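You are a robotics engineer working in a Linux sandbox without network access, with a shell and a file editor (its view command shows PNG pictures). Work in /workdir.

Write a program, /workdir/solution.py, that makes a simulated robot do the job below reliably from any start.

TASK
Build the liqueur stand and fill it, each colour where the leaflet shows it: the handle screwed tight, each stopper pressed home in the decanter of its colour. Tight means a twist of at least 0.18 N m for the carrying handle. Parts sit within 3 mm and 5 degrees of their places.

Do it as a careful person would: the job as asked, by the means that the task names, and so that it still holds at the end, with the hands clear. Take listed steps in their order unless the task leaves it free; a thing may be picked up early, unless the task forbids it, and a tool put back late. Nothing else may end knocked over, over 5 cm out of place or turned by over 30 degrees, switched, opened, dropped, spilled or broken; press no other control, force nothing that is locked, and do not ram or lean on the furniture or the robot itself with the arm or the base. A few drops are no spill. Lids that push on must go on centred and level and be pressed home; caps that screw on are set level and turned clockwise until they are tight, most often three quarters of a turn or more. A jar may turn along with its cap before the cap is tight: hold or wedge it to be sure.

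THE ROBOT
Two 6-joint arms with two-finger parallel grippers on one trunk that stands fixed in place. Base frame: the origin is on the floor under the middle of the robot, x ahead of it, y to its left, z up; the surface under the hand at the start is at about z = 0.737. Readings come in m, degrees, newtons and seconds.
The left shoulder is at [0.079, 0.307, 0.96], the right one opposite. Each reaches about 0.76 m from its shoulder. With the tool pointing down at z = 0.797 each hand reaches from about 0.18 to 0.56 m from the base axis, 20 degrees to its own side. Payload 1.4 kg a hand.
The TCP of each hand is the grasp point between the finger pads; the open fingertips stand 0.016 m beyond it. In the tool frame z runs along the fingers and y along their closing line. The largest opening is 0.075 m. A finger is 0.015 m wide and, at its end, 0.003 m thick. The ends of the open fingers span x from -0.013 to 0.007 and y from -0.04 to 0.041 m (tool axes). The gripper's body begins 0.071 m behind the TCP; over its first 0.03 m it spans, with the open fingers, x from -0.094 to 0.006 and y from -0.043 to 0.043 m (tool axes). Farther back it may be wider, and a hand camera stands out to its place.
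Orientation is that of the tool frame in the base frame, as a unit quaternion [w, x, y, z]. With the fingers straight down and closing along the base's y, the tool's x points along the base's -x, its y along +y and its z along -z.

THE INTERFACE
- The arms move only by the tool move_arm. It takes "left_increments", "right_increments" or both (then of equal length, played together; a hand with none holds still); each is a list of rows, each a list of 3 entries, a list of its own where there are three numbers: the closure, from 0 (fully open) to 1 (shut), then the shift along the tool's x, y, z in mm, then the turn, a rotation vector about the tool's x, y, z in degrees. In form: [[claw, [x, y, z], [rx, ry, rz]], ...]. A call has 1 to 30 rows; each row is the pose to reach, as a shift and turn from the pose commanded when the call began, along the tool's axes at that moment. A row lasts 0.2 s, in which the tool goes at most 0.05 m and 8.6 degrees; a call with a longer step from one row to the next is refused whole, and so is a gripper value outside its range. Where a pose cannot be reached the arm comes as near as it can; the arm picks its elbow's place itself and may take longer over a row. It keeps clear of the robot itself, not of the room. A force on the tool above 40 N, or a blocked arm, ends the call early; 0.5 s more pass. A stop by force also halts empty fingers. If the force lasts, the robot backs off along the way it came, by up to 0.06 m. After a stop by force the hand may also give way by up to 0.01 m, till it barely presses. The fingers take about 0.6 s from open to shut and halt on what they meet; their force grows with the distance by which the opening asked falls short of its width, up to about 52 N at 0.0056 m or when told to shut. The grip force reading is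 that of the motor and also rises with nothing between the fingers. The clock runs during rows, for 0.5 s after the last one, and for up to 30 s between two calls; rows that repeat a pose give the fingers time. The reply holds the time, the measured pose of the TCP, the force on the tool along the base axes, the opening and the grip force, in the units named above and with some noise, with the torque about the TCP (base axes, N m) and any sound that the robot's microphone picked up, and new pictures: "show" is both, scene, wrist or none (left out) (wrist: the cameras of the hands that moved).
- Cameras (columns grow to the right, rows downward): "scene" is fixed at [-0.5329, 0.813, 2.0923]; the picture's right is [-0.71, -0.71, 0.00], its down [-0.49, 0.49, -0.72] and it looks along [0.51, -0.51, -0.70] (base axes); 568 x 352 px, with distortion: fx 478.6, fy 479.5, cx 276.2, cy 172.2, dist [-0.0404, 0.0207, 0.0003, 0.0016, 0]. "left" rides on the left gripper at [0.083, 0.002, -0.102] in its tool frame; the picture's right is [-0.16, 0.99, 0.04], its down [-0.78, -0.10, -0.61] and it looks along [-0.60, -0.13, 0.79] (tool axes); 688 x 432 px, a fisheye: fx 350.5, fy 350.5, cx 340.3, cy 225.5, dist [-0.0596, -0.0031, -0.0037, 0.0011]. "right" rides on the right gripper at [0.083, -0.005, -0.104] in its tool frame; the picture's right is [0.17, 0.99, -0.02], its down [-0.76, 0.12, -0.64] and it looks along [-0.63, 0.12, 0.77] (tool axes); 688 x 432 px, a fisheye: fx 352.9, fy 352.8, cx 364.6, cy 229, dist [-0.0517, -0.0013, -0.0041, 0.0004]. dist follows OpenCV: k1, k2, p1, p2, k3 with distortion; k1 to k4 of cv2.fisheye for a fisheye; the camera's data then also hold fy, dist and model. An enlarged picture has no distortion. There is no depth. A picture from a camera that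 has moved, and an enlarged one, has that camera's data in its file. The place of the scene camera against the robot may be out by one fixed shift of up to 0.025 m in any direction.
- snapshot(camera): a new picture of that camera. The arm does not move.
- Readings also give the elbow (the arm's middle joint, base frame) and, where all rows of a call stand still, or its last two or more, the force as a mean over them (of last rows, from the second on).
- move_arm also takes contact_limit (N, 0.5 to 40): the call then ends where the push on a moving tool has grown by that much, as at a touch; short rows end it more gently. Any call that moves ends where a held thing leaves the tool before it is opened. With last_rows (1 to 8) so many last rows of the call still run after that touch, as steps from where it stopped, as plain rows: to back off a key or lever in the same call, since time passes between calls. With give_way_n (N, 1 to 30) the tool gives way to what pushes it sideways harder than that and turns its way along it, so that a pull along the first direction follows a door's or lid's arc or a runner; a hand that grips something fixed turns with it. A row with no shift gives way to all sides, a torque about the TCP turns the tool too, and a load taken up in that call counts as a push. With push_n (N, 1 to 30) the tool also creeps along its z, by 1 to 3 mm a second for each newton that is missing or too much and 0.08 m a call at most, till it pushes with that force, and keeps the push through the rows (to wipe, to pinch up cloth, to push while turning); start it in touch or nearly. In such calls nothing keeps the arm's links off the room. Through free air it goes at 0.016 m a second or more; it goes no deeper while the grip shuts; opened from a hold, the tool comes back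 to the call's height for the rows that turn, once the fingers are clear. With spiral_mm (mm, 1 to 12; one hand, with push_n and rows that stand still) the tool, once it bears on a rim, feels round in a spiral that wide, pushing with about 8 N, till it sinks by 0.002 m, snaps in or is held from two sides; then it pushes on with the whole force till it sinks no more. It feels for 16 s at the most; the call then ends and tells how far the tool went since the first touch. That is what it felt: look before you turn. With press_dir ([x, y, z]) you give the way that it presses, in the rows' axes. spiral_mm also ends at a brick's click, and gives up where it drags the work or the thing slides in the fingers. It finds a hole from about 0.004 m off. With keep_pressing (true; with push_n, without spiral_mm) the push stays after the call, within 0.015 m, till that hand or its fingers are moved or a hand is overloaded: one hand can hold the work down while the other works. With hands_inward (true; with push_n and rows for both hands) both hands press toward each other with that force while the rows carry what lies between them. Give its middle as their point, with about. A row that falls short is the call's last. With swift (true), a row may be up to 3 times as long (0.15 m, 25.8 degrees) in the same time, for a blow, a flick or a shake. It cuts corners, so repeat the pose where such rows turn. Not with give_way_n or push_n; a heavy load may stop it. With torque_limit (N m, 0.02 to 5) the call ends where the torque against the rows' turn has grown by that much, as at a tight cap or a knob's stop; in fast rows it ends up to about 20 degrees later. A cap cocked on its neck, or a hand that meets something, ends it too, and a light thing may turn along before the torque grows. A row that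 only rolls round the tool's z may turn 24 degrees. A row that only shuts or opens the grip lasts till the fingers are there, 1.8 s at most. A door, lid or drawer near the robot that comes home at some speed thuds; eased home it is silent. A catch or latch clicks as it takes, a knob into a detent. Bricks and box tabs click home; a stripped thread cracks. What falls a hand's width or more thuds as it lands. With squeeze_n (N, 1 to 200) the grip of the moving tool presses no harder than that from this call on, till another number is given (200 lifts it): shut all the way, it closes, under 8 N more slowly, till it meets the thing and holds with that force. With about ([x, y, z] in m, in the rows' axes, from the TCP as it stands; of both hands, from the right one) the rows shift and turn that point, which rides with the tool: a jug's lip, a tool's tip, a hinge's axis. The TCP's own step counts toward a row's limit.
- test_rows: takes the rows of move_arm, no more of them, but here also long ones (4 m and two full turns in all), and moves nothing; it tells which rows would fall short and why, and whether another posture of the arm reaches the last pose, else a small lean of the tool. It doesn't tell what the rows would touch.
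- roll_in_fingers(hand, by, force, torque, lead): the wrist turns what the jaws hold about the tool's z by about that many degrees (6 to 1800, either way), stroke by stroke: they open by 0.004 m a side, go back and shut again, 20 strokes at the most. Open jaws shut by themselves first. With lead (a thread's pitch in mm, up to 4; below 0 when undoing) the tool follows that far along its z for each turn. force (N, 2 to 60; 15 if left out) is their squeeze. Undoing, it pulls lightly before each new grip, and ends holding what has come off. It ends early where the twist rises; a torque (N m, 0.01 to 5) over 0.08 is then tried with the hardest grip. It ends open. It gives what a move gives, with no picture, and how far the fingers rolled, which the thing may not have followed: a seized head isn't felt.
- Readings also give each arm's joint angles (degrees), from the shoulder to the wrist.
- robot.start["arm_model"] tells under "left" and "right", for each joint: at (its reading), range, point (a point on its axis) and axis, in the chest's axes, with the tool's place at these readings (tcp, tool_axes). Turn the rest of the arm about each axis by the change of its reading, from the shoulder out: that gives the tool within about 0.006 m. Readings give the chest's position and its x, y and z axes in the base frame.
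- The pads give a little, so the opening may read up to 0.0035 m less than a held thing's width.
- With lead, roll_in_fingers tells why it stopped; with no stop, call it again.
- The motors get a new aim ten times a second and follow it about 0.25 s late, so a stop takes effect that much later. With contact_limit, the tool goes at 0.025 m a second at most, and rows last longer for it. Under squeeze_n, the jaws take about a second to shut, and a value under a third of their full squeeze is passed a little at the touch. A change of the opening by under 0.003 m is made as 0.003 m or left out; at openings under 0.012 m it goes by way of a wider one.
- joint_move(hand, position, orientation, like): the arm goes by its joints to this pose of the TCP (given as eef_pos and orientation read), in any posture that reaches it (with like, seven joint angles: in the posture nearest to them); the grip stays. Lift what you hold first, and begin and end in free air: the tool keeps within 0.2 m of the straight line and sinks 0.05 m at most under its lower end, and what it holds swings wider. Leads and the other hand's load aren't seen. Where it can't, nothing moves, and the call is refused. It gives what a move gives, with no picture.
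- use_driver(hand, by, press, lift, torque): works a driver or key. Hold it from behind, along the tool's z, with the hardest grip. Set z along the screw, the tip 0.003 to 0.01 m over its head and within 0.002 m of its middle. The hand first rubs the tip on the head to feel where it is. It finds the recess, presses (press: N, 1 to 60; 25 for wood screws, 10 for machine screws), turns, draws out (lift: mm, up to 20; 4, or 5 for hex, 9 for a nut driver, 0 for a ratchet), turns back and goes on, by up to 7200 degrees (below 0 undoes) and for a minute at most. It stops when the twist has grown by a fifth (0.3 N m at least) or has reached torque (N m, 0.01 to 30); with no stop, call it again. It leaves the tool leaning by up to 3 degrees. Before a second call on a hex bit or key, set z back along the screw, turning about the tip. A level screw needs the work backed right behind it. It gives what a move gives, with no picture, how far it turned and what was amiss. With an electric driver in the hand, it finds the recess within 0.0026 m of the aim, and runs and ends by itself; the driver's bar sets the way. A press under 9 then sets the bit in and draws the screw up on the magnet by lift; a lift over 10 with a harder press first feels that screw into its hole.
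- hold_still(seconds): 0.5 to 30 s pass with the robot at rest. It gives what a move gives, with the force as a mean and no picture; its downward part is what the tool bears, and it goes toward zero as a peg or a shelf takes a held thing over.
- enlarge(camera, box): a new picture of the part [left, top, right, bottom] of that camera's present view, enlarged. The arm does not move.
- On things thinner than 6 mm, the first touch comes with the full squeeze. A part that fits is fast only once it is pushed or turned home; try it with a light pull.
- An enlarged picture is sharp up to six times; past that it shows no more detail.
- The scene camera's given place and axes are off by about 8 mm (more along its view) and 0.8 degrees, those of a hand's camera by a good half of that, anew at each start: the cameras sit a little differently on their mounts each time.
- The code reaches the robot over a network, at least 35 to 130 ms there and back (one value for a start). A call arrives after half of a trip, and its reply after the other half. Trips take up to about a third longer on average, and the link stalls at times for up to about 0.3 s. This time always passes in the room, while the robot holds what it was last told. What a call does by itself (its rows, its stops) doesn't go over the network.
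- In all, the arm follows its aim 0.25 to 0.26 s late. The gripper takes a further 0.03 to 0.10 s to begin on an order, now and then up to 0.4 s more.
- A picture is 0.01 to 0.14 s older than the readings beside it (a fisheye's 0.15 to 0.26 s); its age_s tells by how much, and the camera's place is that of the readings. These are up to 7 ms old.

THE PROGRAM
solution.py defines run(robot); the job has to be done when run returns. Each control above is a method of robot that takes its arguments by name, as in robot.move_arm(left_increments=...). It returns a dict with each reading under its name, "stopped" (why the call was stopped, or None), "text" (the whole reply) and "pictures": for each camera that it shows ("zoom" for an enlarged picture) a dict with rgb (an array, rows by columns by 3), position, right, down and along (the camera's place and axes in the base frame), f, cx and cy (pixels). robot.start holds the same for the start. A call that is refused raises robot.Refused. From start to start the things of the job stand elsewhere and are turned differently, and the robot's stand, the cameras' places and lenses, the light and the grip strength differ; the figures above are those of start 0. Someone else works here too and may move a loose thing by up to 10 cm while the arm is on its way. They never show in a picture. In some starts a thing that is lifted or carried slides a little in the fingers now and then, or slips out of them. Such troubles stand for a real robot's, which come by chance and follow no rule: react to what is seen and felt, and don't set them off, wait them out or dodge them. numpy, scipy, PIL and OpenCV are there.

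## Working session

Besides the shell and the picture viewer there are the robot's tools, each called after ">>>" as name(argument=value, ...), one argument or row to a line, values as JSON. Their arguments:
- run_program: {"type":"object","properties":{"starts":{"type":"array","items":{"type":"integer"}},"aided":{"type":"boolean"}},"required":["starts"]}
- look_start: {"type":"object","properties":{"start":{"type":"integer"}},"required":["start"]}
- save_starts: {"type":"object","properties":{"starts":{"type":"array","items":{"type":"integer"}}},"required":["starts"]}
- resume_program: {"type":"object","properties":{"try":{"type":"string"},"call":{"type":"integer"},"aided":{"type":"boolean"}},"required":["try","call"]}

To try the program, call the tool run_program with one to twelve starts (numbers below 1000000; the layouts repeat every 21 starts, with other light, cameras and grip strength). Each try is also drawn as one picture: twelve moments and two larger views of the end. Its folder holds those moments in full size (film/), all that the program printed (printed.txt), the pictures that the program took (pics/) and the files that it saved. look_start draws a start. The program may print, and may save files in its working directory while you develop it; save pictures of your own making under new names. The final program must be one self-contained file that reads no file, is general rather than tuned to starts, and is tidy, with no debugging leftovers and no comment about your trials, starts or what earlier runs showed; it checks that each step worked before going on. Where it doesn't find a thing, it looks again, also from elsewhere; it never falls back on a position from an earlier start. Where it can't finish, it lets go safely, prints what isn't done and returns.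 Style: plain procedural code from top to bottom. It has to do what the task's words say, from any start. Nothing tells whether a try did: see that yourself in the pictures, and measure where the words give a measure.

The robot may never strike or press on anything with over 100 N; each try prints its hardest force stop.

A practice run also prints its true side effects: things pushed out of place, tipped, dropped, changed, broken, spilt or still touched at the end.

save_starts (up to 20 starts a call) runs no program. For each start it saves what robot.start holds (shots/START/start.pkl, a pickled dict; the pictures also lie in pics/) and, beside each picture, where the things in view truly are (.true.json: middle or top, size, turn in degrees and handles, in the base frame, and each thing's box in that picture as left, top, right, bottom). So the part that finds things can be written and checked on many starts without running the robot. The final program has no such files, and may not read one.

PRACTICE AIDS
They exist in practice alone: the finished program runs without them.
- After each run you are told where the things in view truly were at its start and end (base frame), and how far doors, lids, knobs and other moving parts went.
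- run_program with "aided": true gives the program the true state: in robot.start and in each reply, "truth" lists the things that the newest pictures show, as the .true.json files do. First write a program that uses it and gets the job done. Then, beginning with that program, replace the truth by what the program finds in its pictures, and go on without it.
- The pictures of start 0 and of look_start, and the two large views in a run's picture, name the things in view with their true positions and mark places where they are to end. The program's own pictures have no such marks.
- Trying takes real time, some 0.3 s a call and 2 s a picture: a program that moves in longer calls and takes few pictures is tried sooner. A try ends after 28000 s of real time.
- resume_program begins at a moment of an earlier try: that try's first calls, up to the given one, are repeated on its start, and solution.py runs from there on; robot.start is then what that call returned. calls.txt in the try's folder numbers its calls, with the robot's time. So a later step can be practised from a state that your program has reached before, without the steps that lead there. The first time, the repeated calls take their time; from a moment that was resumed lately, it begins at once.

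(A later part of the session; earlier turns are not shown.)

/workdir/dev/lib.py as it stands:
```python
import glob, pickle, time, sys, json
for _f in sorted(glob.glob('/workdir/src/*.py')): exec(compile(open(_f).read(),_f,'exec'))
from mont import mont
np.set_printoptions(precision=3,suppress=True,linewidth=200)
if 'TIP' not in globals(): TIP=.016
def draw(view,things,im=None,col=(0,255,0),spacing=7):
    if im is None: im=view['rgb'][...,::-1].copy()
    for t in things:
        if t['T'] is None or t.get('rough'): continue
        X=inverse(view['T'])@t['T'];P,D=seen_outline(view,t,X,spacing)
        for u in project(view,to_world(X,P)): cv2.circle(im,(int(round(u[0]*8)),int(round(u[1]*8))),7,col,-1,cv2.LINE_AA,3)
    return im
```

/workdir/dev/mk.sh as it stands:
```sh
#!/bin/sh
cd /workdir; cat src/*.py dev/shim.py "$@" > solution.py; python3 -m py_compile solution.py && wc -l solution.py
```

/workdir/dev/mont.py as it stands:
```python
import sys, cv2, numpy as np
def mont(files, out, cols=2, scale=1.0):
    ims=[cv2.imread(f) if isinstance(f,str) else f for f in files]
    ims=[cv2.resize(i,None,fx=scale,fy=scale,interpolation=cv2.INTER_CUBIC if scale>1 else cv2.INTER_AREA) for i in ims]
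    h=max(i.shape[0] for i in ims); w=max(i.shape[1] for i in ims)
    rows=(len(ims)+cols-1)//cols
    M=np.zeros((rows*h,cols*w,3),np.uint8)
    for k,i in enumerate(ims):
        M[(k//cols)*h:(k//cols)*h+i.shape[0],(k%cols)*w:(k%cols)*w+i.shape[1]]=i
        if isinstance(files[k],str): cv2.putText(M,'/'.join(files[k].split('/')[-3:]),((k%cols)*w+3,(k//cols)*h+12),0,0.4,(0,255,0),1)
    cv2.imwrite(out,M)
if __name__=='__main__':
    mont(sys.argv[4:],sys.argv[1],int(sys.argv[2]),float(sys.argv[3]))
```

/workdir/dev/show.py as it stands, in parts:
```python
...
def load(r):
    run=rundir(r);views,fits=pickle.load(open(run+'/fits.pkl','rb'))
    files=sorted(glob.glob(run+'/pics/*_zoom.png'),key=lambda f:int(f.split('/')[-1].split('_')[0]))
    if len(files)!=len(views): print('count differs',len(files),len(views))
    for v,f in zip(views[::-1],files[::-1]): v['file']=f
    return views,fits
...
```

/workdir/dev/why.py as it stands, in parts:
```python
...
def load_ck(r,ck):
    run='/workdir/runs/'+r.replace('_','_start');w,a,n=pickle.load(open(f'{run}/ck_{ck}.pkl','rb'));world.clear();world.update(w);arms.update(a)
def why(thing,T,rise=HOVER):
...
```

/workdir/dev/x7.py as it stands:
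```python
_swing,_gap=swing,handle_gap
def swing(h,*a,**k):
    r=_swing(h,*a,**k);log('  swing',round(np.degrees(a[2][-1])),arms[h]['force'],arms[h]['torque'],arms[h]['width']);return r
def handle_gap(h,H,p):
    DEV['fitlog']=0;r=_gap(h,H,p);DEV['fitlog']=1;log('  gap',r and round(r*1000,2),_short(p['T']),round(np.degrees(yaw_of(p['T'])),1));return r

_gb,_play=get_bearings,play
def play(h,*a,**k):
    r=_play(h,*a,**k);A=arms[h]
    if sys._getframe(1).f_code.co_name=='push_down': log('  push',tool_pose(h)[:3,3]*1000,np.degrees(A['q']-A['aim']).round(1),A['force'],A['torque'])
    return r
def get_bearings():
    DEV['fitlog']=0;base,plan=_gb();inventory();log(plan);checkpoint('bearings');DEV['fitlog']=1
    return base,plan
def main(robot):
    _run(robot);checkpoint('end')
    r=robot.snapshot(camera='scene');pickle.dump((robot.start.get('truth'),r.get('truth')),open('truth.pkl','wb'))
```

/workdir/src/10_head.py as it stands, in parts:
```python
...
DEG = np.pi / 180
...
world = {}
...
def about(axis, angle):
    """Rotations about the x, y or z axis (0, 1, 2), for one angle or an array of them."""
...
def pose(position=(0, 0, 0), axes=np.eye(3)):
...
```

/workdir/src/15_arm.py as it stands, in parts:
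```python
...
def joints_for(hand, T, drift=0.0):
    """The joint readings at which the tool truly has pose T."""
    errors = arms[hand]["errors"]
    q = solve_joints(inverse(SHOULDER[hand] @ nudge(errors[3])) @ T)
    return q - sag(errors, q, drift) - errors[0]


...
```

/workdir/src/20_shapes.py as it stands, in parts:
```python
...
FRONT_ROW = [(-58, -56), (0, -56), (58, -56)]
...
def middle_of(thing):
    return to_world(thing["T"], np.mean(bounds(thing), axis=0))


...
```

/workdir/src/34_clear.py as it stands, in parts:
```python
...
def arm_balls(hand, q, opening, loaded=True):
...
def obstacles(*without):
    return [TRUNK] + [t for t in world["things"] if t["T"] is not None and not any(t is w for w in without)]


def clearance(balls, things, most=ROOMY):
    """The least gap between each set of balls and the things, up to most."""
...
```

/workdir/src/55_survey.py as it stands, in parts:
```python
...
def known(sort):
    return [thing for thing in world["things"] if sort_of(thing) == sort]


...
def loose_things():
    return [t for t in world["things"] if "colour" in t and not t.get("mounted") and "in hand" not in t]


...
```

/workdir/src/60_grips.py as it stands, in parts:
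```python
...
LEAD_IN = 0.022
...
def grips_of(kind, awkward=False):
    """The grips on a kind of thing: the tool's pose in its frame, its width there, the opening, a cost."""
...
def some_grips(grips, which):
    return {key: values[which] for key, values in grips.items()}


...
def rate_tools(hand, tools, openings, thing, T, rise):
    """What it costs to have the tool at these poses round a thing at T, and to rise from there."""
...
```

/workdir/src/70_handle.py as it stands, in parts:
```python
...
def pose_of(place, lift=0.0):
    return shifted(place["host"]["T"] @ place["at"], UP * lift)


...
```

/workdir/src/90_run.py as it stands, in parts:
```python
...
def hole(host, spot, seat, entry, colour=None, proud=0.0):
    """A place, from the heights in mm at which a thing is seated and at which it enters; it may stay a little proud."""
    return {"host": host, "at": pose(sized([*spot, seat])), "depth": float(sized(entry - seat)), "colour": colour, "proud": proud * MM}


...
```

```bash
cd /workdir; cat src/75_plan.py src/80_fasten.py src/90_run.py; cat dev/shim.py dev/sim.py
```

```text
# ---------------------------------------------------------------- planning the moves

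TABLE = {"kind": "table", "T": pose()}
RELAY_COST = 1.2
NO_MOVE = {"cost": np.inf}


def place_costs(thing, place, grips):
    return {hand: rate_grips(hand, thing, pose_of(place), grips, place["depth"] + LEAD_IN)[0] for hand in SIDE}


def best_grip(thing, T, grips, costs):
    """The cheapest way to hold a thing at T, given what each hand's grips cost at the move's other end."""
    best = NO_MOVE
    for hand, cost in costs.items():
        usable = some_grips(dict(grips, cost=grips["cost"] + cost), np.isfinite(cost))
        if len(usable["cost"]):
            here, tools = rate_grips(hand, thing, T, usable)
            i = np.argmin(here + usable["cost"])
            if here[i] + usable["cost"][i] < best["cost"]:
                best = dict(some_grips(usable, i), cost=here[i] + usable["cost"][i], hand=hand, thing=thing, tool=tools[i])
    return best


def on_table(T):
    return {"host": TABLE, "at": T, "depth": 0.0, "proud": 0.0 if T[2, 2] > 0.7 else 0.01}


def spare_places(thing, count):
    """Some places where a thing could be set down for a while: on bare table, or for the plate on its rest."""
    kind, chance, cells = thing["kind"], world["chance"], world["cells"]
    if kind == "plate":
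        top = known("rest")[0]["T"] @ pose(UP * height_of("rest"))
        return [on_table(top @ nudge(chance.uniform(-1, 1, 6) * (0, 0, 1.6, 0.015, 0.015, 0))) for _ in range(count)]
    taken = clearance(np.append(cells + UP * 0.01, 0 * cells[..., :1], axis=2)[..., None, :], obstacles()) < 0.035
    cells = cells[cv2.erode(np.uint8((world["bare"] > 0) | taken), np.ones((3, 3), np.uint8), borderValue=0) > 0]
    places = []
    for _ in range(count):
        lying = kind in ("stopper", "pillar") or (not upright(thing) and chance.random() < 0.5)
        poses = shifted(resting_poses(kind, lying, 24)[chance.integers(24)], cells)
        room = clearance(placed_balls(poses, thing_balls(kind)), obstacles(thing))
        cost = length(cells[:, :2] - chance.normal((0.42, 0), (0.08, 0.25))) - 3 * room
        if (room > 0.015).any():
            places.append(on_table(poses[np.argmin(cost + 9 * (room <= 0.015))]))
    return places


def cheapest(moves):
    return min(moves, key=lambda move: move["cost"], default=NO_MOVE)


def moves_to(thing, stops, grips):
    """The best move of a thing to each of some places that it can reach."""
    rated = {hand: rate_grips(hand, thing, thing["T"], grips) for hand in SIDE}
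    grips, costs = dict(grips, index=np.arange(len(grips["T"]))), {hand: rated[hand][0] for hand in SIDE}
    moves = [dict(best_grip(thing, pose_of(stop), grips, costs), to=stop) for stop in stops]
    return [dict(move, tool=rated[move["hand"]][1][move["index"]]) for move in moves if np.isfinite(move["cost"])]


def plan_move(things, place, holes, whim):
    """The best first move that brings one of the things to a place: straight there, or by way of a stop.

    Up to whim is added to each grip's cost by chance, so that a grip that failed isn't chosen for ever.
    """
    moves = []
    for awkward, count, good_enough in ((False, 12, 3.5), (True, 16, 7), (True, 40, 20)):
        grips = grips_of(things[0]["kind"], awkward)
        grips["cost"] += whim * world["chance"].random(len(grips["cost"]))
        there = place_costs(things[0], place, grips)
        moves += [dict(best_grip(thing, thing["T"], grips, there), to=place) for thing in things]
        if cheapest(moves)["cost"] > good_enough:
            stops = [dict(stop, onward=RELAY_COST + best_grip(things[0], pose_of(stop), grips, there)["cost"])
                     for stop in holes + spare_places(things[0], count)]
            stops = [stop for stop in stops if stop["onward"] < cheapest(moves)["cost"]]
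            for thing in things:
                first = any_grips(thing) if good_enough > 7 else grips
                moves += [dict(move, cost=move["cost"] + move["to"]["onward"]) for move in moves_to(thing, stops, first)]
        if cheapest(moves)["cost"] < good_enough + RELAY_COST:
            break
    return cheapest(moves)


def cost_among(things, thing, grips=None):
    """What the easiest grip on a thing would cost if only these other things were there."""
    present, world["things"] = world["things"], things
    grips = grips or any_grips(thing)
    cost = best_grip(thing, thing["T"], grips, dict.fromkeys(SIDE, 0 * grips["cost"]))["cost"]
    world["things"] = present
    return cost


def move_away(thing, point):
    """The best move of a thing to a handy place that is well away from a point."""
    grips = grips_of(thing["kind"])
    stops = [stop for stop in spare_places(thing, 40) if length(stop["at"][:3, 3] - point) > 0.24
             and cost_among(obstacles(thing), dict(thing, T=stop["at"]), grips) < 1]
    return cheapest(moves_to(thing, stops, any_grips(thing)))


def make_room(thing):
    """A move that takes away a loose neighbour that keeps the hands from a thing."""
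    others = [t for t in loose_things() if t is not thing and t["kind"] in PROFILE]
    others.sort(key=lambda t: length(middle_of(t) - middle_of(thing)))
    for count in range(min(len(others), 5) + 1):
        if np.isfinite(cost_among(obstacles(*others[:count]), thing)):
            return move_away(others[count - 1], middle_of(thing)) if count else NO_MOVE
    return NO_MOVE


def set_aside(hand):
    """Put down on the table what the hand holds, if anything."""
    thing = arms[hand]["held"]
    places = spare_places(thing, 30) + [on_table(thing["origin"])] if thing else []
    costs = [rate_grips(hand, thing, pose_of(place), grip_now(hand))[0][0] for place in places]
    for i in np.argsort(costs)[:4]:
        if not has_dropped(hand) and lead_in(hand, places[i]):
            let_go(hand, arms[hand]["release"])
            rise(hand)


def carry_out(move):
    """Pick a thing up and put it into a place. Tells whether it is seen to sit there."""
    hand = move["hand"]
    if not pick(move):
        return False
    if not lead_in(hand, move["to"]):
        set_aside(hand)
        return False
    let_go(hand, move["opening"])
    rise(hand)
    return sits_in(hand, move["thing"], move["to"])


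def hands_are_free():
    return not any(arm["held"] for arm in arms.values())


def fetch_early(base):
    """Bring forward what the stand will hide from the hands once it is built up."""
    stand = [{"kind": "stand", "T": base["T"], "box": sized([(-x, -y, 0), (x, y, z)])}
             for x, y, z in ((115, 81, 56), (73, 71, 79), (81, 26, 95), (67, 16, 175))]
    for _ in range(5):
        take_stock([])
        fixed, moves = obstacles(*[t for t in loose_things() if sort_of(t) != "rack"]), []
        for thing in known("glass") + known("decanter") + known("stopper") + known("handle"):
            later = cost_among(fixed + stand[:1 if thing["kind"] == "handle" else 4], thing)
            if later > 4 and later > cost_among(fixed, thing) + 1.5:
                move = move_away(thing, middle_of(base))
                moves.append(move if np.isfinite(move["cost"]) else make_room(thing))
        if np.isinf(cheapest(moves)["cost"]) or not hands_are_free():
            break
        carry_out(cheapest(moves))


def easiest_order(kind, places):
    """An order in which to fill places so that those filled early bar the later ones least."""
    grips = grips_of(kind)
    grips = some_grips(grips, grips["T"][:, 0, 2] < 0.8)
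    things, order = [{"kind": kind, "T": pose_of(place), "place": place} for place in places], []
    while things:
        costs = [cost_among(obstacles() + things, thing, grips) + 3 * thing["T"][0, 3] for thing in things]
        order.insert(0, things.pop(np.argmin(costs))["place"])
    return order


def next_move(things, place, holes, whim):
    """The move that gets one of the things nearer to a place; what is in the way there goes first."""
    shaft = placed_balls(shifted(pose_of(place), np.outer([0, 0.02, 0.04], UP)), thing_balls(things[0]["kind"]))
    for other in loose_things():
        if other["kind"] in PROFILE and clearance(shaft, [other]).min() < 2 * MM:
            if not any(other is thing for thing in things):
                return move_away(other, middle_of(other))
            things = [other]
    move = plan_move(things, place, holes, whim)
    return move if np.isfinite(move["cost"]) else cheapest(make_room(thing) for thing in things)


def bring(kind, place, holes=()):
    """Get a thing of that kind and of the place's colour into it, trying again as need be. Returns it, or None."""
    for attempt in range(12):
        take_stock([kind])
        things = [t for t in loose_things() if t["kind"] == kind and place["colour"] in (None, t["colour"])]
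        move = next_move(things, place, list(holes), 0.3 * max(attempt - 1, 0)) if things and hands_are_free() else NO_MOVE
        if np.isinf(move["cost"]):
            return None
        if carry_out(move) and move["to"] is place:
            thing = move["thing"]
            thing.update(mounted=True, T=carried(kind, thing["T"], pose_of(place)) @ thing["T"])
            return thing
    return None


# ---------------------------------------------------------------- screwing the handle tight

KNOB_HEIGHT = 104
KNOB_OPENING = 0.046
TIGHT_TORQUE = 0.36
LAST_TURN = 15 * DEG


def best_stroke(handle):
    """The hand, its first pose and its clockwise angle for the easiest long turn of the knob."""
    grips, step, best = grips_of("handle"), 7.5 * DEG, (np.inf, None, None, 0)
    grips = some_grips(grips, (grips["cost"] < 0.29) & (grips["T"][:, 0, 2] > -0.3))
    for hand, grip in itertools.product(SIDE, grips["T"]):
        tools = pose(handle["T"][:3, 3], about(2, -step * np.arange(48))) @ grip
        cost = np.tile(rate_tools(hand, tools, np.full(48, KNOB_OPENING), handle, handle["T"], 0.035), 2)
        for first, count in itertools.product(range(48), range(5, 25)):
            total = cost[first:first + count + 1].max() + 36 / (count - 2)
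            if total < best[0]:
                best = (total, hand, tools[first], count * step - LAST_TURN)
    return best[1:]


def swing(hand, start, knob, angles, **options):
    """Take the tool clockwise round the upright through the knob, from pose start through the angles."""
    return play(hand, joints_for(hand, pose(knob, about(2, -angles)) @ pose(-knob) @ start), **options)


def handle_gap(hand, handle, plate):
    """How far the handle's foot is above the plate, or None if the handle isn't seen on its stud."""
    measure_host(hand, plate)
    found = best_fit(look_at(hand, handle), handle, (1, 1, 15, 1.5, 1.5, 3), 2 * MM)
    if not matches(found, 0.4):
        return None
    handle["T"] = found["T"]
    return handle["T"][2, 3] - plate["T"][2, 3] - height_of("plate")


def tighten(hand, knob, idle):
    """Turn on in small steps until the twist shows that the handle is tight. Returns the greatest twist."""
    start, twist = tool_at(hand, arms[hand]["aim"]), 0.0
    for angle in np.linspace(0, LAST_TURN, 7)[1:]:
        if twist < TIGHT_TORQUE:
            swing(hand, start, knob, np.array([angle - DEG, angle, angle]))
            twist = max(twist, arms[hand]["torque"][2] - idle)
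    return twist


def screw_in(handle, plate):
    """Turn the handle down its stud, stroke by stroke. Tells whether it ended tight."""
    hand, tool, span = best_stroke(handle)
    if not hand:
        return False
    arm, idle, tight = arms[hand], [], False
    park(OTHER[hand])
    arm["opening"] = KNOB_OPENING
    pinch = to_local(tool, handle["T"][:3, 3] + UP * sized(KNOB_HEIGHT))
    if not travel(hand, joints_for(hand, shifted(tool, UP * 0.035))):
        return False
    for _ in range(int(2700 * DEG / span)):
        gap = handle_gap(hand, handle, plate)
        if gap is None or (tight and gap < 1.5 * MM):
            break
        knob = np.append(plate["T"][:2, 3], handle["T"][2, 3] + sized(KNOB_HEIGHT))
        tool = shifted(tool, knob - to_world(tool, pinch))
        if not settle(hand, tool, MM):
            break
        play(hand, [arm["aim"]] * 3, [0.036, 0.03, 0])
        pressed, angles = shifted(tool, -UP * 3 * MM), np.linspace(0, span, int(span / (4 * DEG)) + 2)
        stopped = swing(hand, pressed, knob, angles[1:], torque_limit=0.22)
        if stopped:
            tight = tighten(hand, knob, np.median(idle or [0.05])) > 0.24
        else:
            idle.append(arm["torque"][2])
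        set_fingers(hand, KNOB_OPENING, 2)
        turned = -turn_vector(tool_at(hand, arm["aim"])[:3, :3] @ tool[:3, :3].T)[2]
        swing(hand, tool, knob, np.linspace(turned, 0, int(abs(turned) / (7 * DEG)) + 2))
    rise(hand)
    return tight and gap is not None and gap < 1.5 * MM


# ---------------------------------------------------------------- pressing a stopper home

FIRM_PUSH = 31


def pressing_grip(stopper):
    """The grip on a stopper from which a push straight down bends the wrist least."""
    grips, moves = grips_of("stopper"), []
    for hand in SIDE:
        cost, tools = rate_grips(hand, stopper, stopper["T"], grips)
        q = joints_for(hand, tools)
        aims = pushing_down(q, FIRM_PUSH)
        cost += grips["cost"] + 5 * length(aims - q) + 20 * np.maximum(2 * DEG - leeway(aims), 0)
        i = np.argmin(cost + 0.2 * world["chance"].random(len(cost)))
        moves.append(dict(some_grips(grips, i), cost=cost[i], hand=hand, thing=stopper, tool=tools[i]))
    return cheapest(moves)


def push_down(hand):
    """Push down ever harder with what the hand grips. Tells whether it snapped in or bore a firm push."""
    arm, snaps = arms[hand], world["snaps"]
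    start, home = arm["aim"], False
    for force in range(4, 50, 3):
        aim = pushing_down(start, force)
        if home or leeway(aim) < 0 or play(hand, np.linspace(arm["aim"], aim, 3)[1:]):
            break
        home = world["snaps"] > snaps or arm["force"][2] > FIRM_PUSH
    play(hand, paced(np.linspace(arm["aim"], start, 20), 0.4))
    return home


def press_home(stopper, place):
    """Take a stopper that sits in its decanter from above and press it home. Tells whether that worked."""
    for _ in range(4):
        move = pressing_grip(stopper)
        if np.isfinite(move["cost"]) and is_known(stopper) and grasp(move):
            home = push_down(move["hand"])
            set_fingers(move["hand"], move["opening"], 2)
            rise(move["hand"])
            if sits_in(move["hand"], stopper, place) and home:
                return True
    return False


# ---------------------------------------------------------------- the job

def hole(host, spot, seat, entry, colour=None, proud=0.0):
    """A place, from the heights in mm at which a thing is seated and at which it enters; it may stay a little proud."""
    return {"host": host, "at": pose(sized([*spot, seat])), "depth": float(sized(entry - seat)), "colour": colour, "proud": proud * MM}


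def get_bearings():
    """Calibrate the arms, find all things and read the leaflet. Returns the base and the plan."""
    world["things"] = [{"kind": "unknown", "T": pose(), "rough": True, "box": [(near, -0.9, 0), (1.0, 0.9, TABLE_HEIGHT + high)]}
                       for near, high in ((0.2, 0.13), (0.7, 0.3))]
    base, hand = find_base()
    if not (base and calibrate(hand, base) and calibrate(OTHER[hand], base)):
        return None, None
    base["mounted"] = True
    world["things"].append(base)
    world["cells"] = plane_grid((0.2, -0.85), (0.92, 0.95), 0.03, world["table"])
    world.update(unseen=nearness(middle_of(base), 0.55), bare=np.zeros(world["cells"].shape[:2]))
    if not take_stock(set(STOCK) - {"rack"}):
        return base, None
    world["things"] = [thing for thing in world["things"] if thing["kind"] != "unknown"]
    return base, find_front(base) and known("leaflet")[0]["plan"]


def build():
    """Go through the leaflet's steps. Returns the first one that could not be done, or None."""
    base, plan = get_bearings()
    if not plan:
        return "finding the parts and reading the leaflet"
    fetch_early(base)

    corners = easiest_order("pillar", [hole(base, corner, 10.3, 22.3) for corner in CORNERS])
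    if not all(bring("pillar", corner, corners[i + 1:]) for i, corner in enumerate(corners)):
        return "setting the pillars into the base"

    plate = bring("plate", hole(base, (0, 0), 49.5, 66.8))
    if not plate:
        return "laying the plate on the pillars"

    handle = bring("handle", hole(plate, (0, 0), 8.5, 17.3, proud=2))
    if not (handle and screw_in(handle, plate)):
        return "screwing the handle tight"

    for kind, row in (("glass", BACK_ROW), ("glass", FRONT_ROW), ("decanter", MIDDLE_ROW)):
        places = easiest_order(kind, [hole(plate, spot, -27.2, 5, plan[spot]) for spot in row])
        if not all(bring(kind, place) for place in places):
            return f"putting each {kind} in its place"

    necks = [hole(decanter, (0, 0), 103, 118, decanter["colour"], proud=1.5) for decanter in known("decanter") if decanter.get("mounted")]
    for neck in easiest_order("stopper", necks):
        stopper = bring("stopper", neck)
        if not (stopper and press_home(stopper, neck)):
            return "pressing the stoppers home"
    return None


def withdraw():
    """Put down whatever is still held and take both hands clear."""
    for hand in list(SIDE) * 2:
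        set_aside(hand)
        park(hand)


def run(robot):
    wake_up(robot)
    try:
        undone = build()
    except robot.Refused as refusal:
        undone = f"the step in which the robot refused a call ({refusal})"
    withdraw()
    print(f"Not done: {undone}, and all that follows it." if undone else "The stand is built and filled.")
# ======== dev instrumentation
import time, pickle, os, sys, traceback
np.set_printoptions(precision=2,suppress=True,linewidth=220)
DEV={'clock':0,'n':0,'t0':time.time(),'fits':[],'views':[],'log':open('log.txt','w'),'depth':0}
def log(*a):
    print(f"[{DEV['n']:4d} {DEV.get('clock',0):6.1f} {time.time()-DEV['t0']:5.0f}]"+' '*DEV['depth'],*a,file=DEV['log'],flush=True)
class Spy:
    def __init__(s,robot): s.r=robot;s.start=robot.start;s.Refused=robot.Refused
    def __getattr__(s,name):
        def f(**k):
            r=getattr(s.r,name)(**k);DEV['n']+=1;DEV['clock']=r.get('clock',DEV.get('clock',0));DEV['r']=r
            if r.get('truth'): DEV['truth']=r['truth']
            if r.get('stopped') or 'sound' in r.get('text','').lower() or 'heard' in r.get('text','').lower() or set(k)&{'push_n','torque_limit','contact_limit'}:
                log('REPLY',{a:b for a,b in k.items() if 'incr' not in a},' / '.join(l for l in r['text'].split('\n') if not l.startswith(('left_','right_','chest','clock')))[:500])
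            return r
        return f
def _short(x):
    if isinstance(x,dict): return x.get('kind','view' if 'rgb' in x else 'dict')+(str(x.get('colour') or '')) if 'count' not in x else f"match {x['match']:.2f}/{x['count']}"
    if isinstance(x,np.ndarray): return str(x[:3,3]*1000) if x.shape==(4,4) else str(x) if x.size<8 else f'arr{x.shape}'
    if isinstance(x,float): return f'{x:.4g}'
    if isinstance(x,(list,tuple)): return '('+','.join(_short(y) for y in x[:8])+')'
    return str(x)[:60]
def trace(*names):
    for name in names:
        if name not in globals(): continue
        def w(*a,_f=globals()[name],_n=name,**k):
            log('>',_n,*map(_short,a));DEV['depth']+=1;t=time.process_time()
            try: r=_f(*a,**k)
            finally: DEV['depth']-=1
            log('<',_n,_short(r),f'cpu {time.process_time()-t:.1f}');return r
        globals()[name]=w
_look,_fit,_glide,_adjust=look,fit,glide,adjust_arms
def bare(t): return {k:v for k,v in t.items() if k in('kind','T','box','rough','colour','opening','mounted')}
def look(hand,*a,**k):
    v=_look(hand,*a,**k)
    if v: v['n']=DEV['n'];DEV['views'].append(dict({k:x for k,x in v.items() if k not in('rgb','cache')},by=sys._getframe(1).f_code.co_name,scale=world['scale'],table=world['table'],things=[bare(t) for t in world['things']]))
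    return v
def fit(view,thing,*a,**k):
    f=_fit(view,thing,*a,**k)
    if f:
        fr=sys._getframe(1)
        while fr.f_code.co_name in('best_fit','resting_fit','<genexpr>','<listcomp>','w'): fr=fr.f_back
        c=f['centre'];d=((f['T']@c)[:3,3]-(thing['T']@c)[:3,3])*1000
        DEV['fits'].append(dict(n=view['n'],kind=thing['kind'],T0=thing['T'],T=f['T'],X=f['X'],match=f['match'],by=fr.f_code.co_name,pix=project(view,to_world(f['X'],seen_outline(view,thing,f['X'],7)[0])).astype(np.float32)))
        if DEV.get('fitlog',1) and fr.f_code.co_name not in('scan','discover'): log('  fit',fr.f_code.co_name,thing['kind'],f"{f['match']:.2f}/{f['count']}",'d',d,'axis',np.degrees(f['T'][:3,2]),'foot',(f['T'][:3,3]-[0,0,world['table']])*1000)
    return f
def glide(hand,T,*a,**k):
    T0=tool_pose(hand);r=_glide(hand,T,*a,**k);N=tool_pose(hand)
    log('  glide',hand[0],(T[:3,3]-T0[:3,3])*1000,'miss',(N[:3,3]-T[:3,3])*1000,np.degrees(turn_vector(N[:3,:3]@T[:3,:3].T)),'F',arms[hand]['force'],arms[hand]['torque'],'w',round(arms[hand]['width']*1000,1),r or '')
    return r
def adjust_arms():
    m=_adjust();log('  adjust',m[-12:].round(1),round(world['scale']*244,1),round(world['table'],4));return m
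def checkpoint(name):
    w={k:v for k,v in world.items() if k not in('robot','views')}
    pickle.dump((w,{h:{k:v for k,v in a.items() if k!='lens'}|{'lens':dict(a['lens'],rgb=np.zeros((432,688,0)))} for h,a in arms.items()},DEV['n']),open(f"ck_{DEV['n']}.pkl",'wb'));log('CHECKPOINT',name,DEV['n'])
def restore(robot,path):
    w,a,n=pickle.load(open(path,'rb'));world.update(w,robot=robot);arms.update(a);DEV['n']=n
def finish():
    pickle.dump((DEV['views'],DEV['fits']),open('fits.pkl','wb'));log('END cpu',time.process_time())
def truth_things(tr,base):
    out=[]
    for t in tr:
        k=t['name'].split()[-1];th={'kind':k};a=np.radians(t['yaw'])
        if k in SLAB: th['T']=pose([*t['centre'][:2],t['foot_top_z'][0]],about(2,a))
        elif t['tilt']<45: th['T']=pose([*t['centre'][:2],t['foot_top_z'][0]])
        else:
            R=about(2,a+(np.pi if k=='stopper' else 0))@about(1,np.pi/2);th['T']=pose([*t['centre'][:2],t['foot_top_z'][0]+radius_of(k)],R)@pose((0,0,-height_of(k)/2))
        out.append(th)
    B=[t for t in out if t['kind']=='base'][0]['T'];C=pose(base['T'][:3,3],about(2,wrap(yaw_of(base['T'])-yaw_of(B),np.pi)*.3))@pose(-B[:3,3])
    return [dict(t,T=C@t['T']) for t in out if t['kind']!='base']
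def inventory():
    for t in world['things']: log('  have',t['kind'],t.get('colour'),middle_of(t)*1000,'up' if upright(t) else 'lying',round(t.get('match',0),2))
_plan=plan_move
def plan_move(*a):
    t=time.process_time();m=_plan(*a)
    m=dict({'to':a[1]},**m)
    log('PLAN',a[0][0]['kind'],round(m['cost'],2),m.get('hand'),'direct' if m['to'] is a[1] else 'RELAY '+m['to']['host']['kind'],_short(m.get('tool')),m['tool'][:3,2] if 'tool' in m else '','to',_short(pose_of(m['to'])),f'cpu {time.process_time()-t:.0f}');return m
_carry=carry_out
def carry_out(m):
    checkpoint('move '+m['thing']['kind']);log('MOVE',m['thing']['kind'],round(m['cost'],2),m['hand'],m['to']['host']['kind'],_short(m['tool']),m['tool'][:3,2],m['tool'][:3,1],'grip',_short(m['T']),round(m['opening']*1000));return _carry(m)
trace('find_base','calibrate','pick','lead_in','sits_in','forget','take_stock','scan','read_plan','find_front','set_aside','bring','screw_in','press_home','make_room','fetch_early','push_down')
_travel=travel
def travel(h,q):
    t=time.process_time();r=_travel(h,q)
    if not r or time.process_time()-t>5: log('  TRAVEL',h,r,f'cpu {time.process_time()-t:.0f}')
    return r
_run=run
def run(robot):
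    try: main(Spy(robot))
    except Exception: log(traceback.format_exc());print('CRASH',traceback.format_exc().strip().split('\n')[-1])
    finally: finish()
# logic-only dry run from a 'bearings' checkpoint: perception is faked, motion is ideal
import sys,glob,os,re,pickle
args=sys.argv[1:]
src=open('/workdir/solution.py').read();os.makedirs('/tmp/sim%d'%os.getpid(),exist_ok=True);os.chdir('/tmp/sim%d'%os.getpid())
exec(compile(src,'/workdir/solution.py','exec'))
class Fake:
    class Refused(Exception): pass
    def __init__(s): s.start={};s.clock=0;s.turn=0
    def snapshot(s,**k): return {}
    def init(s): s.T={h:SHOULDER[h]@link_frames(arms[h]['aim'])[-1] for h in SIDE};s.w={h:.075 for h in SIDE}
    def reply(s,stop=None):
        r={'stopped':stop,'clock':s.clock,'text':'snap'*(np.random.rand()<.2)}
        for h in SIDE:
            q=Rotation.from_matrix(s.T[h][:3,:3]).as_quat()
            r.update({h+'_eef_pos':s.T[h][:3,3],h+'_orientation':np.roll(q,1),h+'_gripper_width':s.w[h] or DEV.get('w',0),h+'_wrist_force':[0,0,0],h+'_torque':[0,0,.45*(s.turn>1300)]})
        return r
    def move_arm(s,left_increments=None,right_increments=None,**k):
        stop=None
        for h,rows in(('left',left_increments),('right',right_increments)):
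            if rows:
                A=nudge(np.array([[0]*6]+[list(np.array(r[2])*DEG)+list(np.array(r[1])*MM) for r in rows]));d=as_nudge(inverse(A[:-1])@A[1:])
                assert length(d[:,:3]).max()<8.6*DEG and length(d[:,3:]).max()<.05 and len(rows)<31,d
                lw=leeway(solve_joints(inverse(SHOULDER[h])@s.T[h]@A[1:])).min()
                if lw<-.3*DEG: print('  LIMIT',round(lw/DEG,1),[f.name for f in traceback.extract_stack() if f.name not in('w','f','<module>','run','main','play','move_arm')])
                s.T[h]=s.T[h]@A[-1];s.w[h]=.075*(1-rows[-1][0]);s.clock+=.6+.2*len(rows)
                if 'torque_limit' in k:
                    s.turn+=length(d[:,:3]).sum()/DEG;stop='torque' if s.turn>1300 else None
                    known('handle')[0]['T'][2,3]=known('plate')[0]['T'][2,3]+height_of('plate')+.004*(s.turn<1300)
        return s.reply(stop)
def look(hand,*a,**k): return place_view({'hand':hand,'q':arms[hand]['q'],'drift':arms[hand]['drift'],'width':.02,'f':500})
def fit(view,thing,*a,**k): return {'T':thing['T'],'X':inverse(view['T'])@thing['T'],'match':.9,'count':100}
def scan(*a,**k): pass
def checkpoint(n): pass
_co,_gr=carry_out,grasp
def carry_out(m):
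    k=m['to']['host']['kind'];r=_co(m);print(m['thing']['kind'][:3]+('>t' if k=='table' else ''),round(m['cost'],1),end=' | ' if r else ' FAIL| ',flush=True);return r
def grasp(m):
    DEV['w']=m['width']-.002;return _gr(m)
def wake_up(r): pass
for r in args:
    d='/workdir/runs/'+r.replace('_','_start');n=re.search(r'CHECKPOINT bearings (\d+)',open(d+'/log.txt').read())[1]
    F=Fake()
    def get_bearings():
        restore(Spy(F),f'{d}/ck_{n}.pkl');F.init();world['views']=[]
        return known('base')[0],known('leaflet')[0].get('plan') or dict(zip(BACK_ROW+FRONT_ROW+MIDDLE_ROW,['pink']*3+['blue']*4+['pink']))
    t=time.time();print(r,end=' ');run(F);print('clock',round(F.clock),'cpu',round(time.time()-t),os.getcwd())
```

```bash
cd /workdir/dev; ./mk.sh dev/x7.py; (OMP_NUM_THREADS=1 timeout 550 python3 sim.py 024_109 > /tmp/s1.txt 2>&1 &  OMP_NUM_THREADS=1 timeout 550 python3 sim.py 024_105 024_112 > /tmp/s2.txt 2>&1; wait); tail -20 /tmp/s1.txt /tmp/s2.txt; cat sum.sh seg.sh show.py
```

```text
2265 solution.py
#!/bin/sh
# sum.sh run_start [from-pattern]
awk "/${2:-CHECKPOINT bearings}/{f=1} f" /workdir/runs/$(echo $1 | sed s/_/_start/)/log.txt | grep -E "PLAN|REPLY.*(force on|thud|left the|block)|TRAVEL|<.*False|Error|> forget|< make_room|< bring None" | sed -E 's/^\[ *([0-9]+) [^]]*\] */\1 /; s/ cpu.*//; s/  +/ /g; s/([0-9])\.[0-9]+/\1/3g' | cut -c1-130 | uniq
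#!/bin/sh
# seg.sh run_start from to
awk -v a=$2 -v b=$3 '{s=$0; sub(/^\[ */,"",s); n=s+0; if(n>=a&&n<=b) print}' /workdir/runs/$(echo $1 | sed s/_/_start/)/log.txt | sed -E 's/^\[ *([0-9]+) [^]]*\] */\1 /; s/ cpu.*//; s/([0-9]\.[0-9])[0-9]+( |\])/\1\2/g; s/  +/ /g; s/\[ /[/g; s/ \]/]/g; s/fit //; s/measure_//; s/ axis//' | cut -c1-150
# usage: show.py out cols scale run:filter ... ; filter = python expr over n,kind,by,match
import sys,pickle,cv2,glob,numpy as np
from mont import mont
def rundir(r): return '/workdir/runs/'+r.replace('_','_start') if 'start' not in r else r
def load(r):
    run=rundir(r);views,fits=pickle.load(open(run+'/fits.pkl','rb'))
    files=sorted(glob.glob(run+'/pics/*_zoom.png'),key=lambda f:int(f.split('/')[-1].split('_')[0]))
    if len(files)!=len(views): print('count differs',len(files),len(views))
    for v,f in zip(views[::-1],files[::-1]): v['file']=f
    return views,fits
if __name__=='__main__':
  ims=[]
  for a in sys.argv[4:]:
    r,ex=a.split(':',1);views,fits=load(r)
    for v in views:
        F=[f for f in fits if f['n']==v['n']];f=max(F,key=lambda f:f['match']) if F else dict(n=v['n'],kind='',by=v['by'],match=0,pix=[])
        if eval(ex,{},f):
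            im=cv2.imread(v.get('file',''))
            if im is None: continue
            for u in f['pix']: cv2.circle(im,(int(round(u[0]*8)),int(round(u[1]*8))),6,(0,255,0),-1,cv2.LINE_AA,3)
            cv2.putText(im,f"{r} {v['n']} {f['by']} {f['kind']} {f['match']:.2f}",(5,24),0,.8,(0,0,255),2);ims.append(im)
  print(len(ims));mont(ims[:40],'/workdir/v/'+sys.argv[1]+'.png',int(sys.argv[2]),float(sys.argv[3]))tail: option used in invalid context -- 2
```

```bash
cat /tmp/s1.txt /tmp/s2.txt
```

```text
024_109 pil 1.5 | pil 1.4 | pil 1.0 | pil 1.5 | pla 1.2 | han>t 6.9 | han 0.9 | gla 1.2 | gla 1.1 | gla 3.0 | Not done: putting each glass in its place, and all that follows it.
clock 448 cpu 17 /tmp/sim6299
024_105 pil 1.0 | pil 0.8 | pil 0.8 | pil 0.9 | pla 0.4 | han 0.8 | gla 0.8 | gla 0.8 | gla 1.1 | gla 1.0 | gla 1.1 | gla 1.1 | dec 0.7 | dec 0.7 | sto 1.3 | sto 1.3 | The stand is built and filled.
clock 627 cpu 15 /tmp/sim6300
024_112 pil 1.4 | pil 1.1 | pil 1.0 | pil 1.1 | pla 3.0 | han 1.0 | gla 2.0 | gla 1.5 |   LIMIT -0.3 ['build', '<genexpr>', 'bring', 'carry_out', 'carry_out', 'carry_out', 'pick', 'grasp', 'grasp', 'travel', 'travel', '<genexpr>']
gla 1.0 | gla 1.0 | gla 1.3 | gla 1.5 | dec 0.9 | dec 0.5 | sto 1.4 | sto 1.5 | The stand is built and filled.
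clock 629 cpu 12 /tmp/sim6300
```

```bash
cd /workdir/dev; cat why.py; grep -E "PLAN|have" /tmp/sim6299/log.txt | cut -c1-200; ls /workdir/runs/024_start109 | head -30
```

```text
# why.py run ck kind colour : why can a thing not be picked?
from lib import *
def load_ck(r,ck):
    run='/workdir/runs/'+r.replace('_','_start');w,a,n=pickle.load(open(f'{run}/ck_{ck}.pkl','rb'));world.clear();world.update(w);arms.update(a)
def why(thing,T,rise=HOVER):
    G=grips_of(thing['kind'],True)
    for hand in SIDE:
        tools=(T@spins_of(thing['kind'])@G['T'][:,None]).reshape(-1,4,4);op=np.repeat(G['opening'],len(tools)//len(G['T']))
        low=over_table(placed_balls(tools,hand_balls(hand,op)));q=joints_for(hand,tools);lw=leeway(q);lw2=leeway(joints_for(hand,shifted(tools,UP*rise)))
        a=low>.0005;b=a&(lw>DEG);c=b&(lw2>0)
        print(hand,'table ok',a.sum(),'reach',b.sum(),'best leeway',np.degrees(lw[a].max()).round(1) if a.any() else None,'rise',c.sum(),np.degrees(np.minimum(lw,lw2)[a].max()).round(1),end=' ')
        if c.any():
            B=arm_balls(hand,q[c],op[c],False);ok=np.ones(c.sum(),bool)
            for t in obstacles(thing)+[dict(thing,T=T,self=1)]:
                g=np.min([clearance(B+[0,0,u,0],[t],.014) for u in np.linspace(0,rise,3)],0)*(5 if 'self' in t else 1)
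                if (g<MM).any(): print(f"[{t['kind']}{'*' if 'self' in t else ''} {(g<MM).sum()}]",end=' ')
                ok&=g>MM
            print('free',ok.sum(),end='')
        print(' cost',rate_grips(hand,thing,T,G,rise)[0].min())
if __name__=='__main__':
    load_ck(*sys.argv[1:3])
    for t in known(sys.argv[3]):
        print(t['kind'],t['colour'],middle_of(t),t['T'][:3,2]);why(t,t['T'])
[ 121    0.0     4]  PLAN pillar 1.5 left direct [482.03 113.63 777.64] [ 0.41 -0.58 -0.71] to [658.31  48.08 755.69] cpu 0
[ 134   23.2     4]  PLAN pillar 1.37 right direct [379.99 165.98 778.33] [ 0.16  0.59 -0.79] to [ 651.09 -152.63  755.69] cpu 0
[ 147   50.0     4]  PLAN pillar 1.01 left direct [417.62 442.18 779.85] [ 0.03 -0.12 -0.99] to [525.8   52.84 755.69] cpu 0
[ 160   74.0     5]  PLAN pillar 1.49 left direct [540.82 377.29 777.53] [ 0.55  0.44 -0.71] to [ 518.59 -147.87  755.69] cpu 0
[ 173   96.2     5]  PLAN plate 1.21 left direct [707.6  299.7  774.04] [ 0.74  0.07 -0.67] to [588.45 -49.89 793.91] cpu 0
[ 187  119.8     9]  PLAN handle 6.87 right RELAY table [ 750.97 -244.41  767.66] [ 0.71 -0.11 -0.7 ] to [455.21 -66.1  761.25] cpu 4
[ 201  147.2    10]  PLAN handle 0.91 right direct [363.19 -12.97 767.59] [ 0.53 -0.3  -0.79] to [588.45 -49.89 802.19] cpu 0
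[ 285  357.8    11]  PLAN glass 1.17 right direct [ 435.35 -184.2   799.31] [ 0.23 -0.44 -0.87] to [533.89 -47.93 767.39] cpu 0
[ 300  383.2    11]  PLAN glass 1.14 right direct [ 489.96 -379.46  799.39] [ 0.38  0.32 -0.87] to [535.92   8.58 767.39] cpu 0
[ 316  411.6    12]  PLAN glass 2.96 left direct [719.97  32.56 798.28] [ 0.71 -0.49 -0.5 ] to [ 531.86 -104.44  767.39] cpu 0
[ 332  442.4    16]  PLAN glass inf None direct None  to [643.01 -51.86 767.39] cpu 3
calls.txt
ck_121.pkl
ck_165.pkl
ck_198.pkl
ck_230.pkl
ck_271.pkl
ck_335.pkl
ck_362.pkl
ck_487.pkl
ck_519.pkl
ck_570.pkl
ck_603.pkl
ck_645.pkl
film
film.png
fits.pkl
log.txt
pics
printed.txt
solution.py
truth.pkl
```

View /workdir/shots/4/pics/000_scene.png

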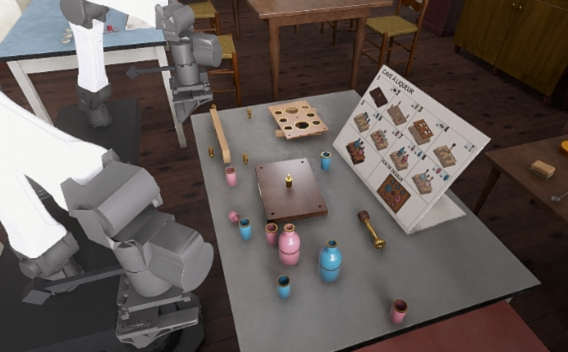

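```bash
cd /workdir/dev; cat lib.py; cat > h1.py <<'E'
from why import *
load_ck('024_109',603)
for t in world['things']: print(t['kind'],t.get('colour'),t.get('mounted'),(middle_of(t)*1000).round())
plate=known('plate')[0];plan=known('leaflet')[0]['plan']
for spot in FRONT_ROW:
    p=hole(plate,spot,-27.2,5,plan[spot]);g=[t for t in loose_things() if t['kind']=='glass'][0]
    print(spot,plan[spot],pose_of(p)[:3,3]);why(g,pose_of(p),p['depth']+LEAD_IN);why(g,pose_of(p),p['depth']+.006)
for g in [t for t in loose_things() if t['kind']=='glass']: print(g['colour'],middle_of(g));why(g,g['T'])
E
python3 h1.py
```

```text
import glob, pickle, time, sys, json
for _f in sorted(glob.glob('/workdir/src/*.py')): exec(compile(open(_f).read(),_f,'exec'))
from mont import mont
np.set_printoptions(precision=3,suppress=True,linewidth=200)
if 'TIP' not in globals(): TIP=.016
def draw(view,things,im=None,col=(0,255,0),spacing=7):
    if im is None: im=view['rgb'][...,::-1].copy()
    for t in things:
        if t['T'] is None or t.get('rough'): continue
        X=inverse(view['T'])@t['T'];P,D=seen_outline(view,t,X,spacing)
        for u in project(view,to_world(X,P)): cv2.circle(im,(int(round(u[0]*8)),int(round(u[1]*8))),7,col,-1,cv2.LINE_AA,3)
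    return im
base None True [588. -51. 778.]
leaflet None None [904. -65. 894.]
glass blue True [538.   8. 796.]
glass pink None [ 500. -223.  773.]
glass blue True [ 533. -106.  796.]
handle brass True [589. -49. 857.]
stopper pink None [ 415. -124.  759.]
decanter pink None [ 530. -283.  803.]
decanter blue None [ 609. -350.  803.]
glass blue True [534. -50. 795.]
plate wood True [589. -51. 797.]
glass pink None [429.  27. 773.]
pillar brass True [ 652. -153.  785.]
pillar brass True [657.  47. 772.]
pillar brass True [ 518. -150.  786.]
rest None None [711. 300. 757.]
glass pink None [ 713. -492.  773.]
pillar brass True [525.  51. 776.]
stopper blue None [432.  76. 759.]
tipped rack wood None [420. 268. 772.]
(-58, -56) pink [ 0.642 -0.109  0.768]
left table ok 10620 reach 153 best leeway 33.7 rise 136 32.4 [base 92] [glass 52] [handle 136] [glass 59] [plate 136] free 0 cost inf
right table ok 10620 reach 916 best leeway 61.7 rise 827 61.7 [base 110] [glass 31] [glass 11] [handle 292] [glass 74] [plate 307] [pillar 28] [pillar 20] free 361 cost 0.3363649091725437
left table ok 10620 reach 153 best leeway 33.7 rise 140 33.1 [base 95] [glass 53] [handle 140] [glass 60] [plate 140] free 0 cost inf
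right table ok 10620 reach 916 best leeway 61.7 rise 845 61.7 [base 111] [glass 38] [glass 11] [handle 301] [glass 75] [plate 325] [pillar 32] [pillar 21] free 364 cost 0.29832940561376764
(0, -56) pink [ 0.644 -0.053  0.768]
left table ok 10620 reach 309 best leeway 48.5 rise 293 47.4 [base 135] [glass 99] [handle 293] [glass 15] [plate 280] [pillar 73] free 0 cost inf
right table ok 10620 reach 691 best leeway 57.6 rise 596 56.6 [base 126] [glass 35] [glass 65] [handle 584] [glass 12] [plate 287] [pillar 82] free 12 cost 0.8504392923827656
left table ok 10620 reach 309 best leeway 48.5 rise 300 48.0 [base 136] [glass 99] [handle 300] [glass 15] [plate 287] [pillar 73] free 0 cost inf
right table ok 10620 reach 691 best leeway 57.6 rise 637 57.3 [base 129] [glass 38] [glass 65] [handle 621] [glass 12] [plate 300] [pillar 82] free 16 cost 0.8229397945687267
(58, -56) pink [0.646 0.004 0.768]
left table ok 10620 reach 498 best leeway 54.4 rise 466 54.4 [base 96] [glass 15] [handle 170] [glass 28] [plate 263] [pillar 68] free 179 cost 0.41116456823545144
right table ok 10620 reach 481 best leeway 53.0 rise 431 53.0 [base 148] [glass 11] [glass 97] [handle 416] [glass 67] [plate 286] [pillar 6] free 2 cost 2.053652023324524
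left table ok 10620 reach 498 best leeway 54.4 rise 476 54.4 [base 96] [glass 15] [handle 176] [glass 28] [plate 267] [pillar 69] free 182 cost 0.40919755666046675
right table ok 10620 reach 481 best leeway 53.0 rise 446 53.0 [base 148] [glass 11] [glass 104] [handle 432] [glass 67] [plate 291] [pillar 6] free 2 cost 2.0534925530234256
pink [ 0.5   -0.223  0.773]
left table ok 9005 reach 184 best leeway 37.7 rise 178 36.9 [trunk 14] [base 12] [stopper 36] [plate 12] free 116 cost 0.46126994771783986
right table ok 9015 reach 4470 best leeway 55.1 rise 4300 54.2 [base 47] [glass 26] [glass 169] [handle 138] [stopper 87] [decanter 1613] [decanter 106] [glass 42] [plate 183] [pillar 156] free 2385 cost 0.1586327126380048
pink [0.429 0.027 0.773]
left table ok 9036 reach 4303 best leeway 57.3 rise 4208 56.6 [trunk 13] [base 7] [glass 8] [handle 4] [plate 35] [pillar 7] [stopper 19] [tipped rack 341] free 3811 cost 0.1564768982307088
right table ok 9036 reach 3671 best leeway 59.2 rise 3488 59.2 [trunk 46] [base 81] [glass 7] [glass 113] [handle 226] [stopper 39] [glass 140] [plate 225] free 3083 cost 0.16861616748526184
pink [ 0.713 -0.492  0.773]
left table ok 9036 reach 0 best leeway -12.0 rise 0 -12.0  cost inf
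right table ok 9036 reach 192 best leeway 39.8 rise 189 39.1 [decanter 12] free 177 cost 0.39896496635245676
```

```bash
cd /workdir/dev; cat > h1.py <<'E'
from why import *
load_ck('024_109',603)
plate=known('plate')[0];plan=known('leaflet')[0]['plan']
p=hole(plate,FRONT_ROW[1],-27.2,5);g=[t for t in loose_things() if t['kind']=='glass'][0]
T=pose_of(p);G=grips_of('glass',True);hand='right'
G=some_grips(G,G['cost']<.3)
S=pose(axes=about(2,np.arange(0,360,2.5)*DEG))
tools=(T@S@G['T'][:,None]);op=np.repeat(G['opening'],len(S))
c=rate_tools(hand,tools.reshape(-1,4,4),op,g,T,p['depth']+LEAD_IN);tl=tools.reshape(-1,4,4)
for i in np.argsort(c)[:min(np.isfinite(c).sum(),60):3]:
    t=tl[i];q=joints_for(hand,t);B=arm_balls(hand,q,op[i],False)
    gaps={o['kind']:round(1000*min(clearance(B+[0,0,u,0],[o],.02) for u in (0,.02,.05)),1) for o in obstacles(g)};print(round(c[i],2),'tilt',round(np.degrees(np.arccos(-t[2,2]))),'az',round(np.degrees(np.arctan2(t[1,2],t[0,2]))),'x up',round(t[2,0],2),np.degrees(q).round(),{k:v for k,v in gaps.items() if v<20})
print(np.isfinite(c).sum())
E
python3 h1.py; grep -n "inf" /tmp/sim6299/log.txt | tail -5; tail -8 /tmp/sim6299/log.txt | cut -c1-200
```

```text
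1.59 tilt 68 az 80 x up -0.92 [ 10.  75. -50.  26.  60. -48.] {'base': np.float64(16.9), 'handle': np.float64(4.5), 'plate': np.float64(6.7)}
3.69 tilt 68 az 75 x up -0.92 [ 11.  69. -37.  12.  56. -40.] {'base': np.float64(14.7), 'handle': np.float64(1.0), 'plate': np.float64(6.7)}
4
270:[ 332  442.4    16]  PLAN glass inf None direct None  to [643.01 -51.86 767.39] cpu 3
[ 332  442.4    17] < set_aside None cpu 0.0
[ 334  448.4    17] > set_aside right
[ 334  448.4    17] < set_aside None cpu 0.0
[ 334  448.4    17] > set_aside left
[ 334  448.4    17] < set_aside None cpu 0.0
[ 334  448.4    17] > set_aside right
[ 334  448.4    17] < set_aside None cpu 0.0
[ 335  448.4    17] END cpu 17.005705117
```

```bash
cd /workdir/dev; cat layout.py | head -30; python3 - <<'E'
import json,glob
for s in range(21):
    f=glob.glob(f'/workdir/shots/{s}/pics/*scene*.true.json')[0];d=json.load(open(f))
    d=d if isinstance(d,list) else d.get('things',d)
    b=[t for t in d if 'base' in t['name']][0]
    print(s,[round(x,2) for x in b['centre'][:2]],round(b['yaw']),end=' | ')
E
ls /workdir/v | head -80
```

```text
import json, numpy as np, cv2
from mont import mont
ims=[]
for s in range(21):
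    T={}
    for c in ['scene','left','right']:
        for t in json.load(open(f'shots/{s}/pics/000_{c}.true.json'))['things']:
            T[(t['name'],tuple(t['centre']))]=t
    im=np.full((300,520,3),255,np.uint8)
    P=lambda x,y:(int(260-y*350),int(300-x*350))
    from collections import Counter
    print(s,dict(Counter(k[0] for k in T)))
    for (n,c),t in T.items():
        if n in('liqueur stand base','gallery plate','carrying handle','stopper','opaline decanter') or t['tilt']!=0: print('   ',n,c,t['size'],t['yaw'],t['tilt'],t['foot_top_z'])
        if n in('liqueur stand base','gallery plate'):
            a=np.radians(t['yaw']);u=np.array([np.cos(a),np.sin(a)]);v=np.array([-u[1],u[0]])
            pts=[P(*(np.array(c[:2])+i*u*t['size'][0]/2+j*v*t['size'][1]/2)) for i,j in[(1,1),(1,-1),(-1,-1),(-1,1)]]
            cv2.polylines(im,[np.array(pts)],True,(0,60,120) if 'base' in n else (0,180,220),2)
        else:
            col={'brass pillar':(0,180,220),'opaline glass':(255,0,0),'opaline decanter':(255,0,255),'stopper':(0,0,255),'carrying handle':(0,150,0)}.get(n,(0,0,0))
            cv2.circle(im,P(*c[:2]),max(2,int(t['size'][0]*175)),col,-1)
    for y in(.3,-.3): cv2.circle(im,P(.06,y),4,(0,0,0),-1); cv2.circle(im,P(.06,y),int(.5*350),(200,200,200),1)
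    cv2.putText(im,str(s),(5,20),0,.6,(0,0,0),1); cv2.rectangle(im,(0,0),(519,299),(0,0,0))
    ims.append(im)
mont(ims,'v/layout.png',4)
0 [0.47, -0.04] -89 | 1 [0.58, 0.04] -156 | 2 [0.53, -0.2] -93 | 3 [0.51, -0.11] -170 | 4 [0.59, -0.06] -93 | 5 [0.55, 0.11] -91 | 6 [0.51, -0.08] -96 | 7 [0.55, -0.16] 145 | 8 [0.47, -0.12] 2 | 9 [0.51, -0.07] -82 | 10 [0.55, -0.15] -91 | 11 [0.48, 0.33] 37 | 12 [0.53, 0.03] -103 | 13 [0.46, -0.05] -87 | 14 [0.55, -0.15] -2 | 15 [0.55, -0.08] -87 | 16 [0.55, -0.07] 93 | 17 [0.64, 0.03] -97 | 18 [0.46, -0.08] -93 | 19 [0.55, -0.09] -8 | 20 [0.5, -0.09] -71 | a.png
b.png
g_decanter.png
g_glass.png
g_handle.png
g_pillar.png
g_plate.png
g_stopper.png
geo.pkl
layout.png
```

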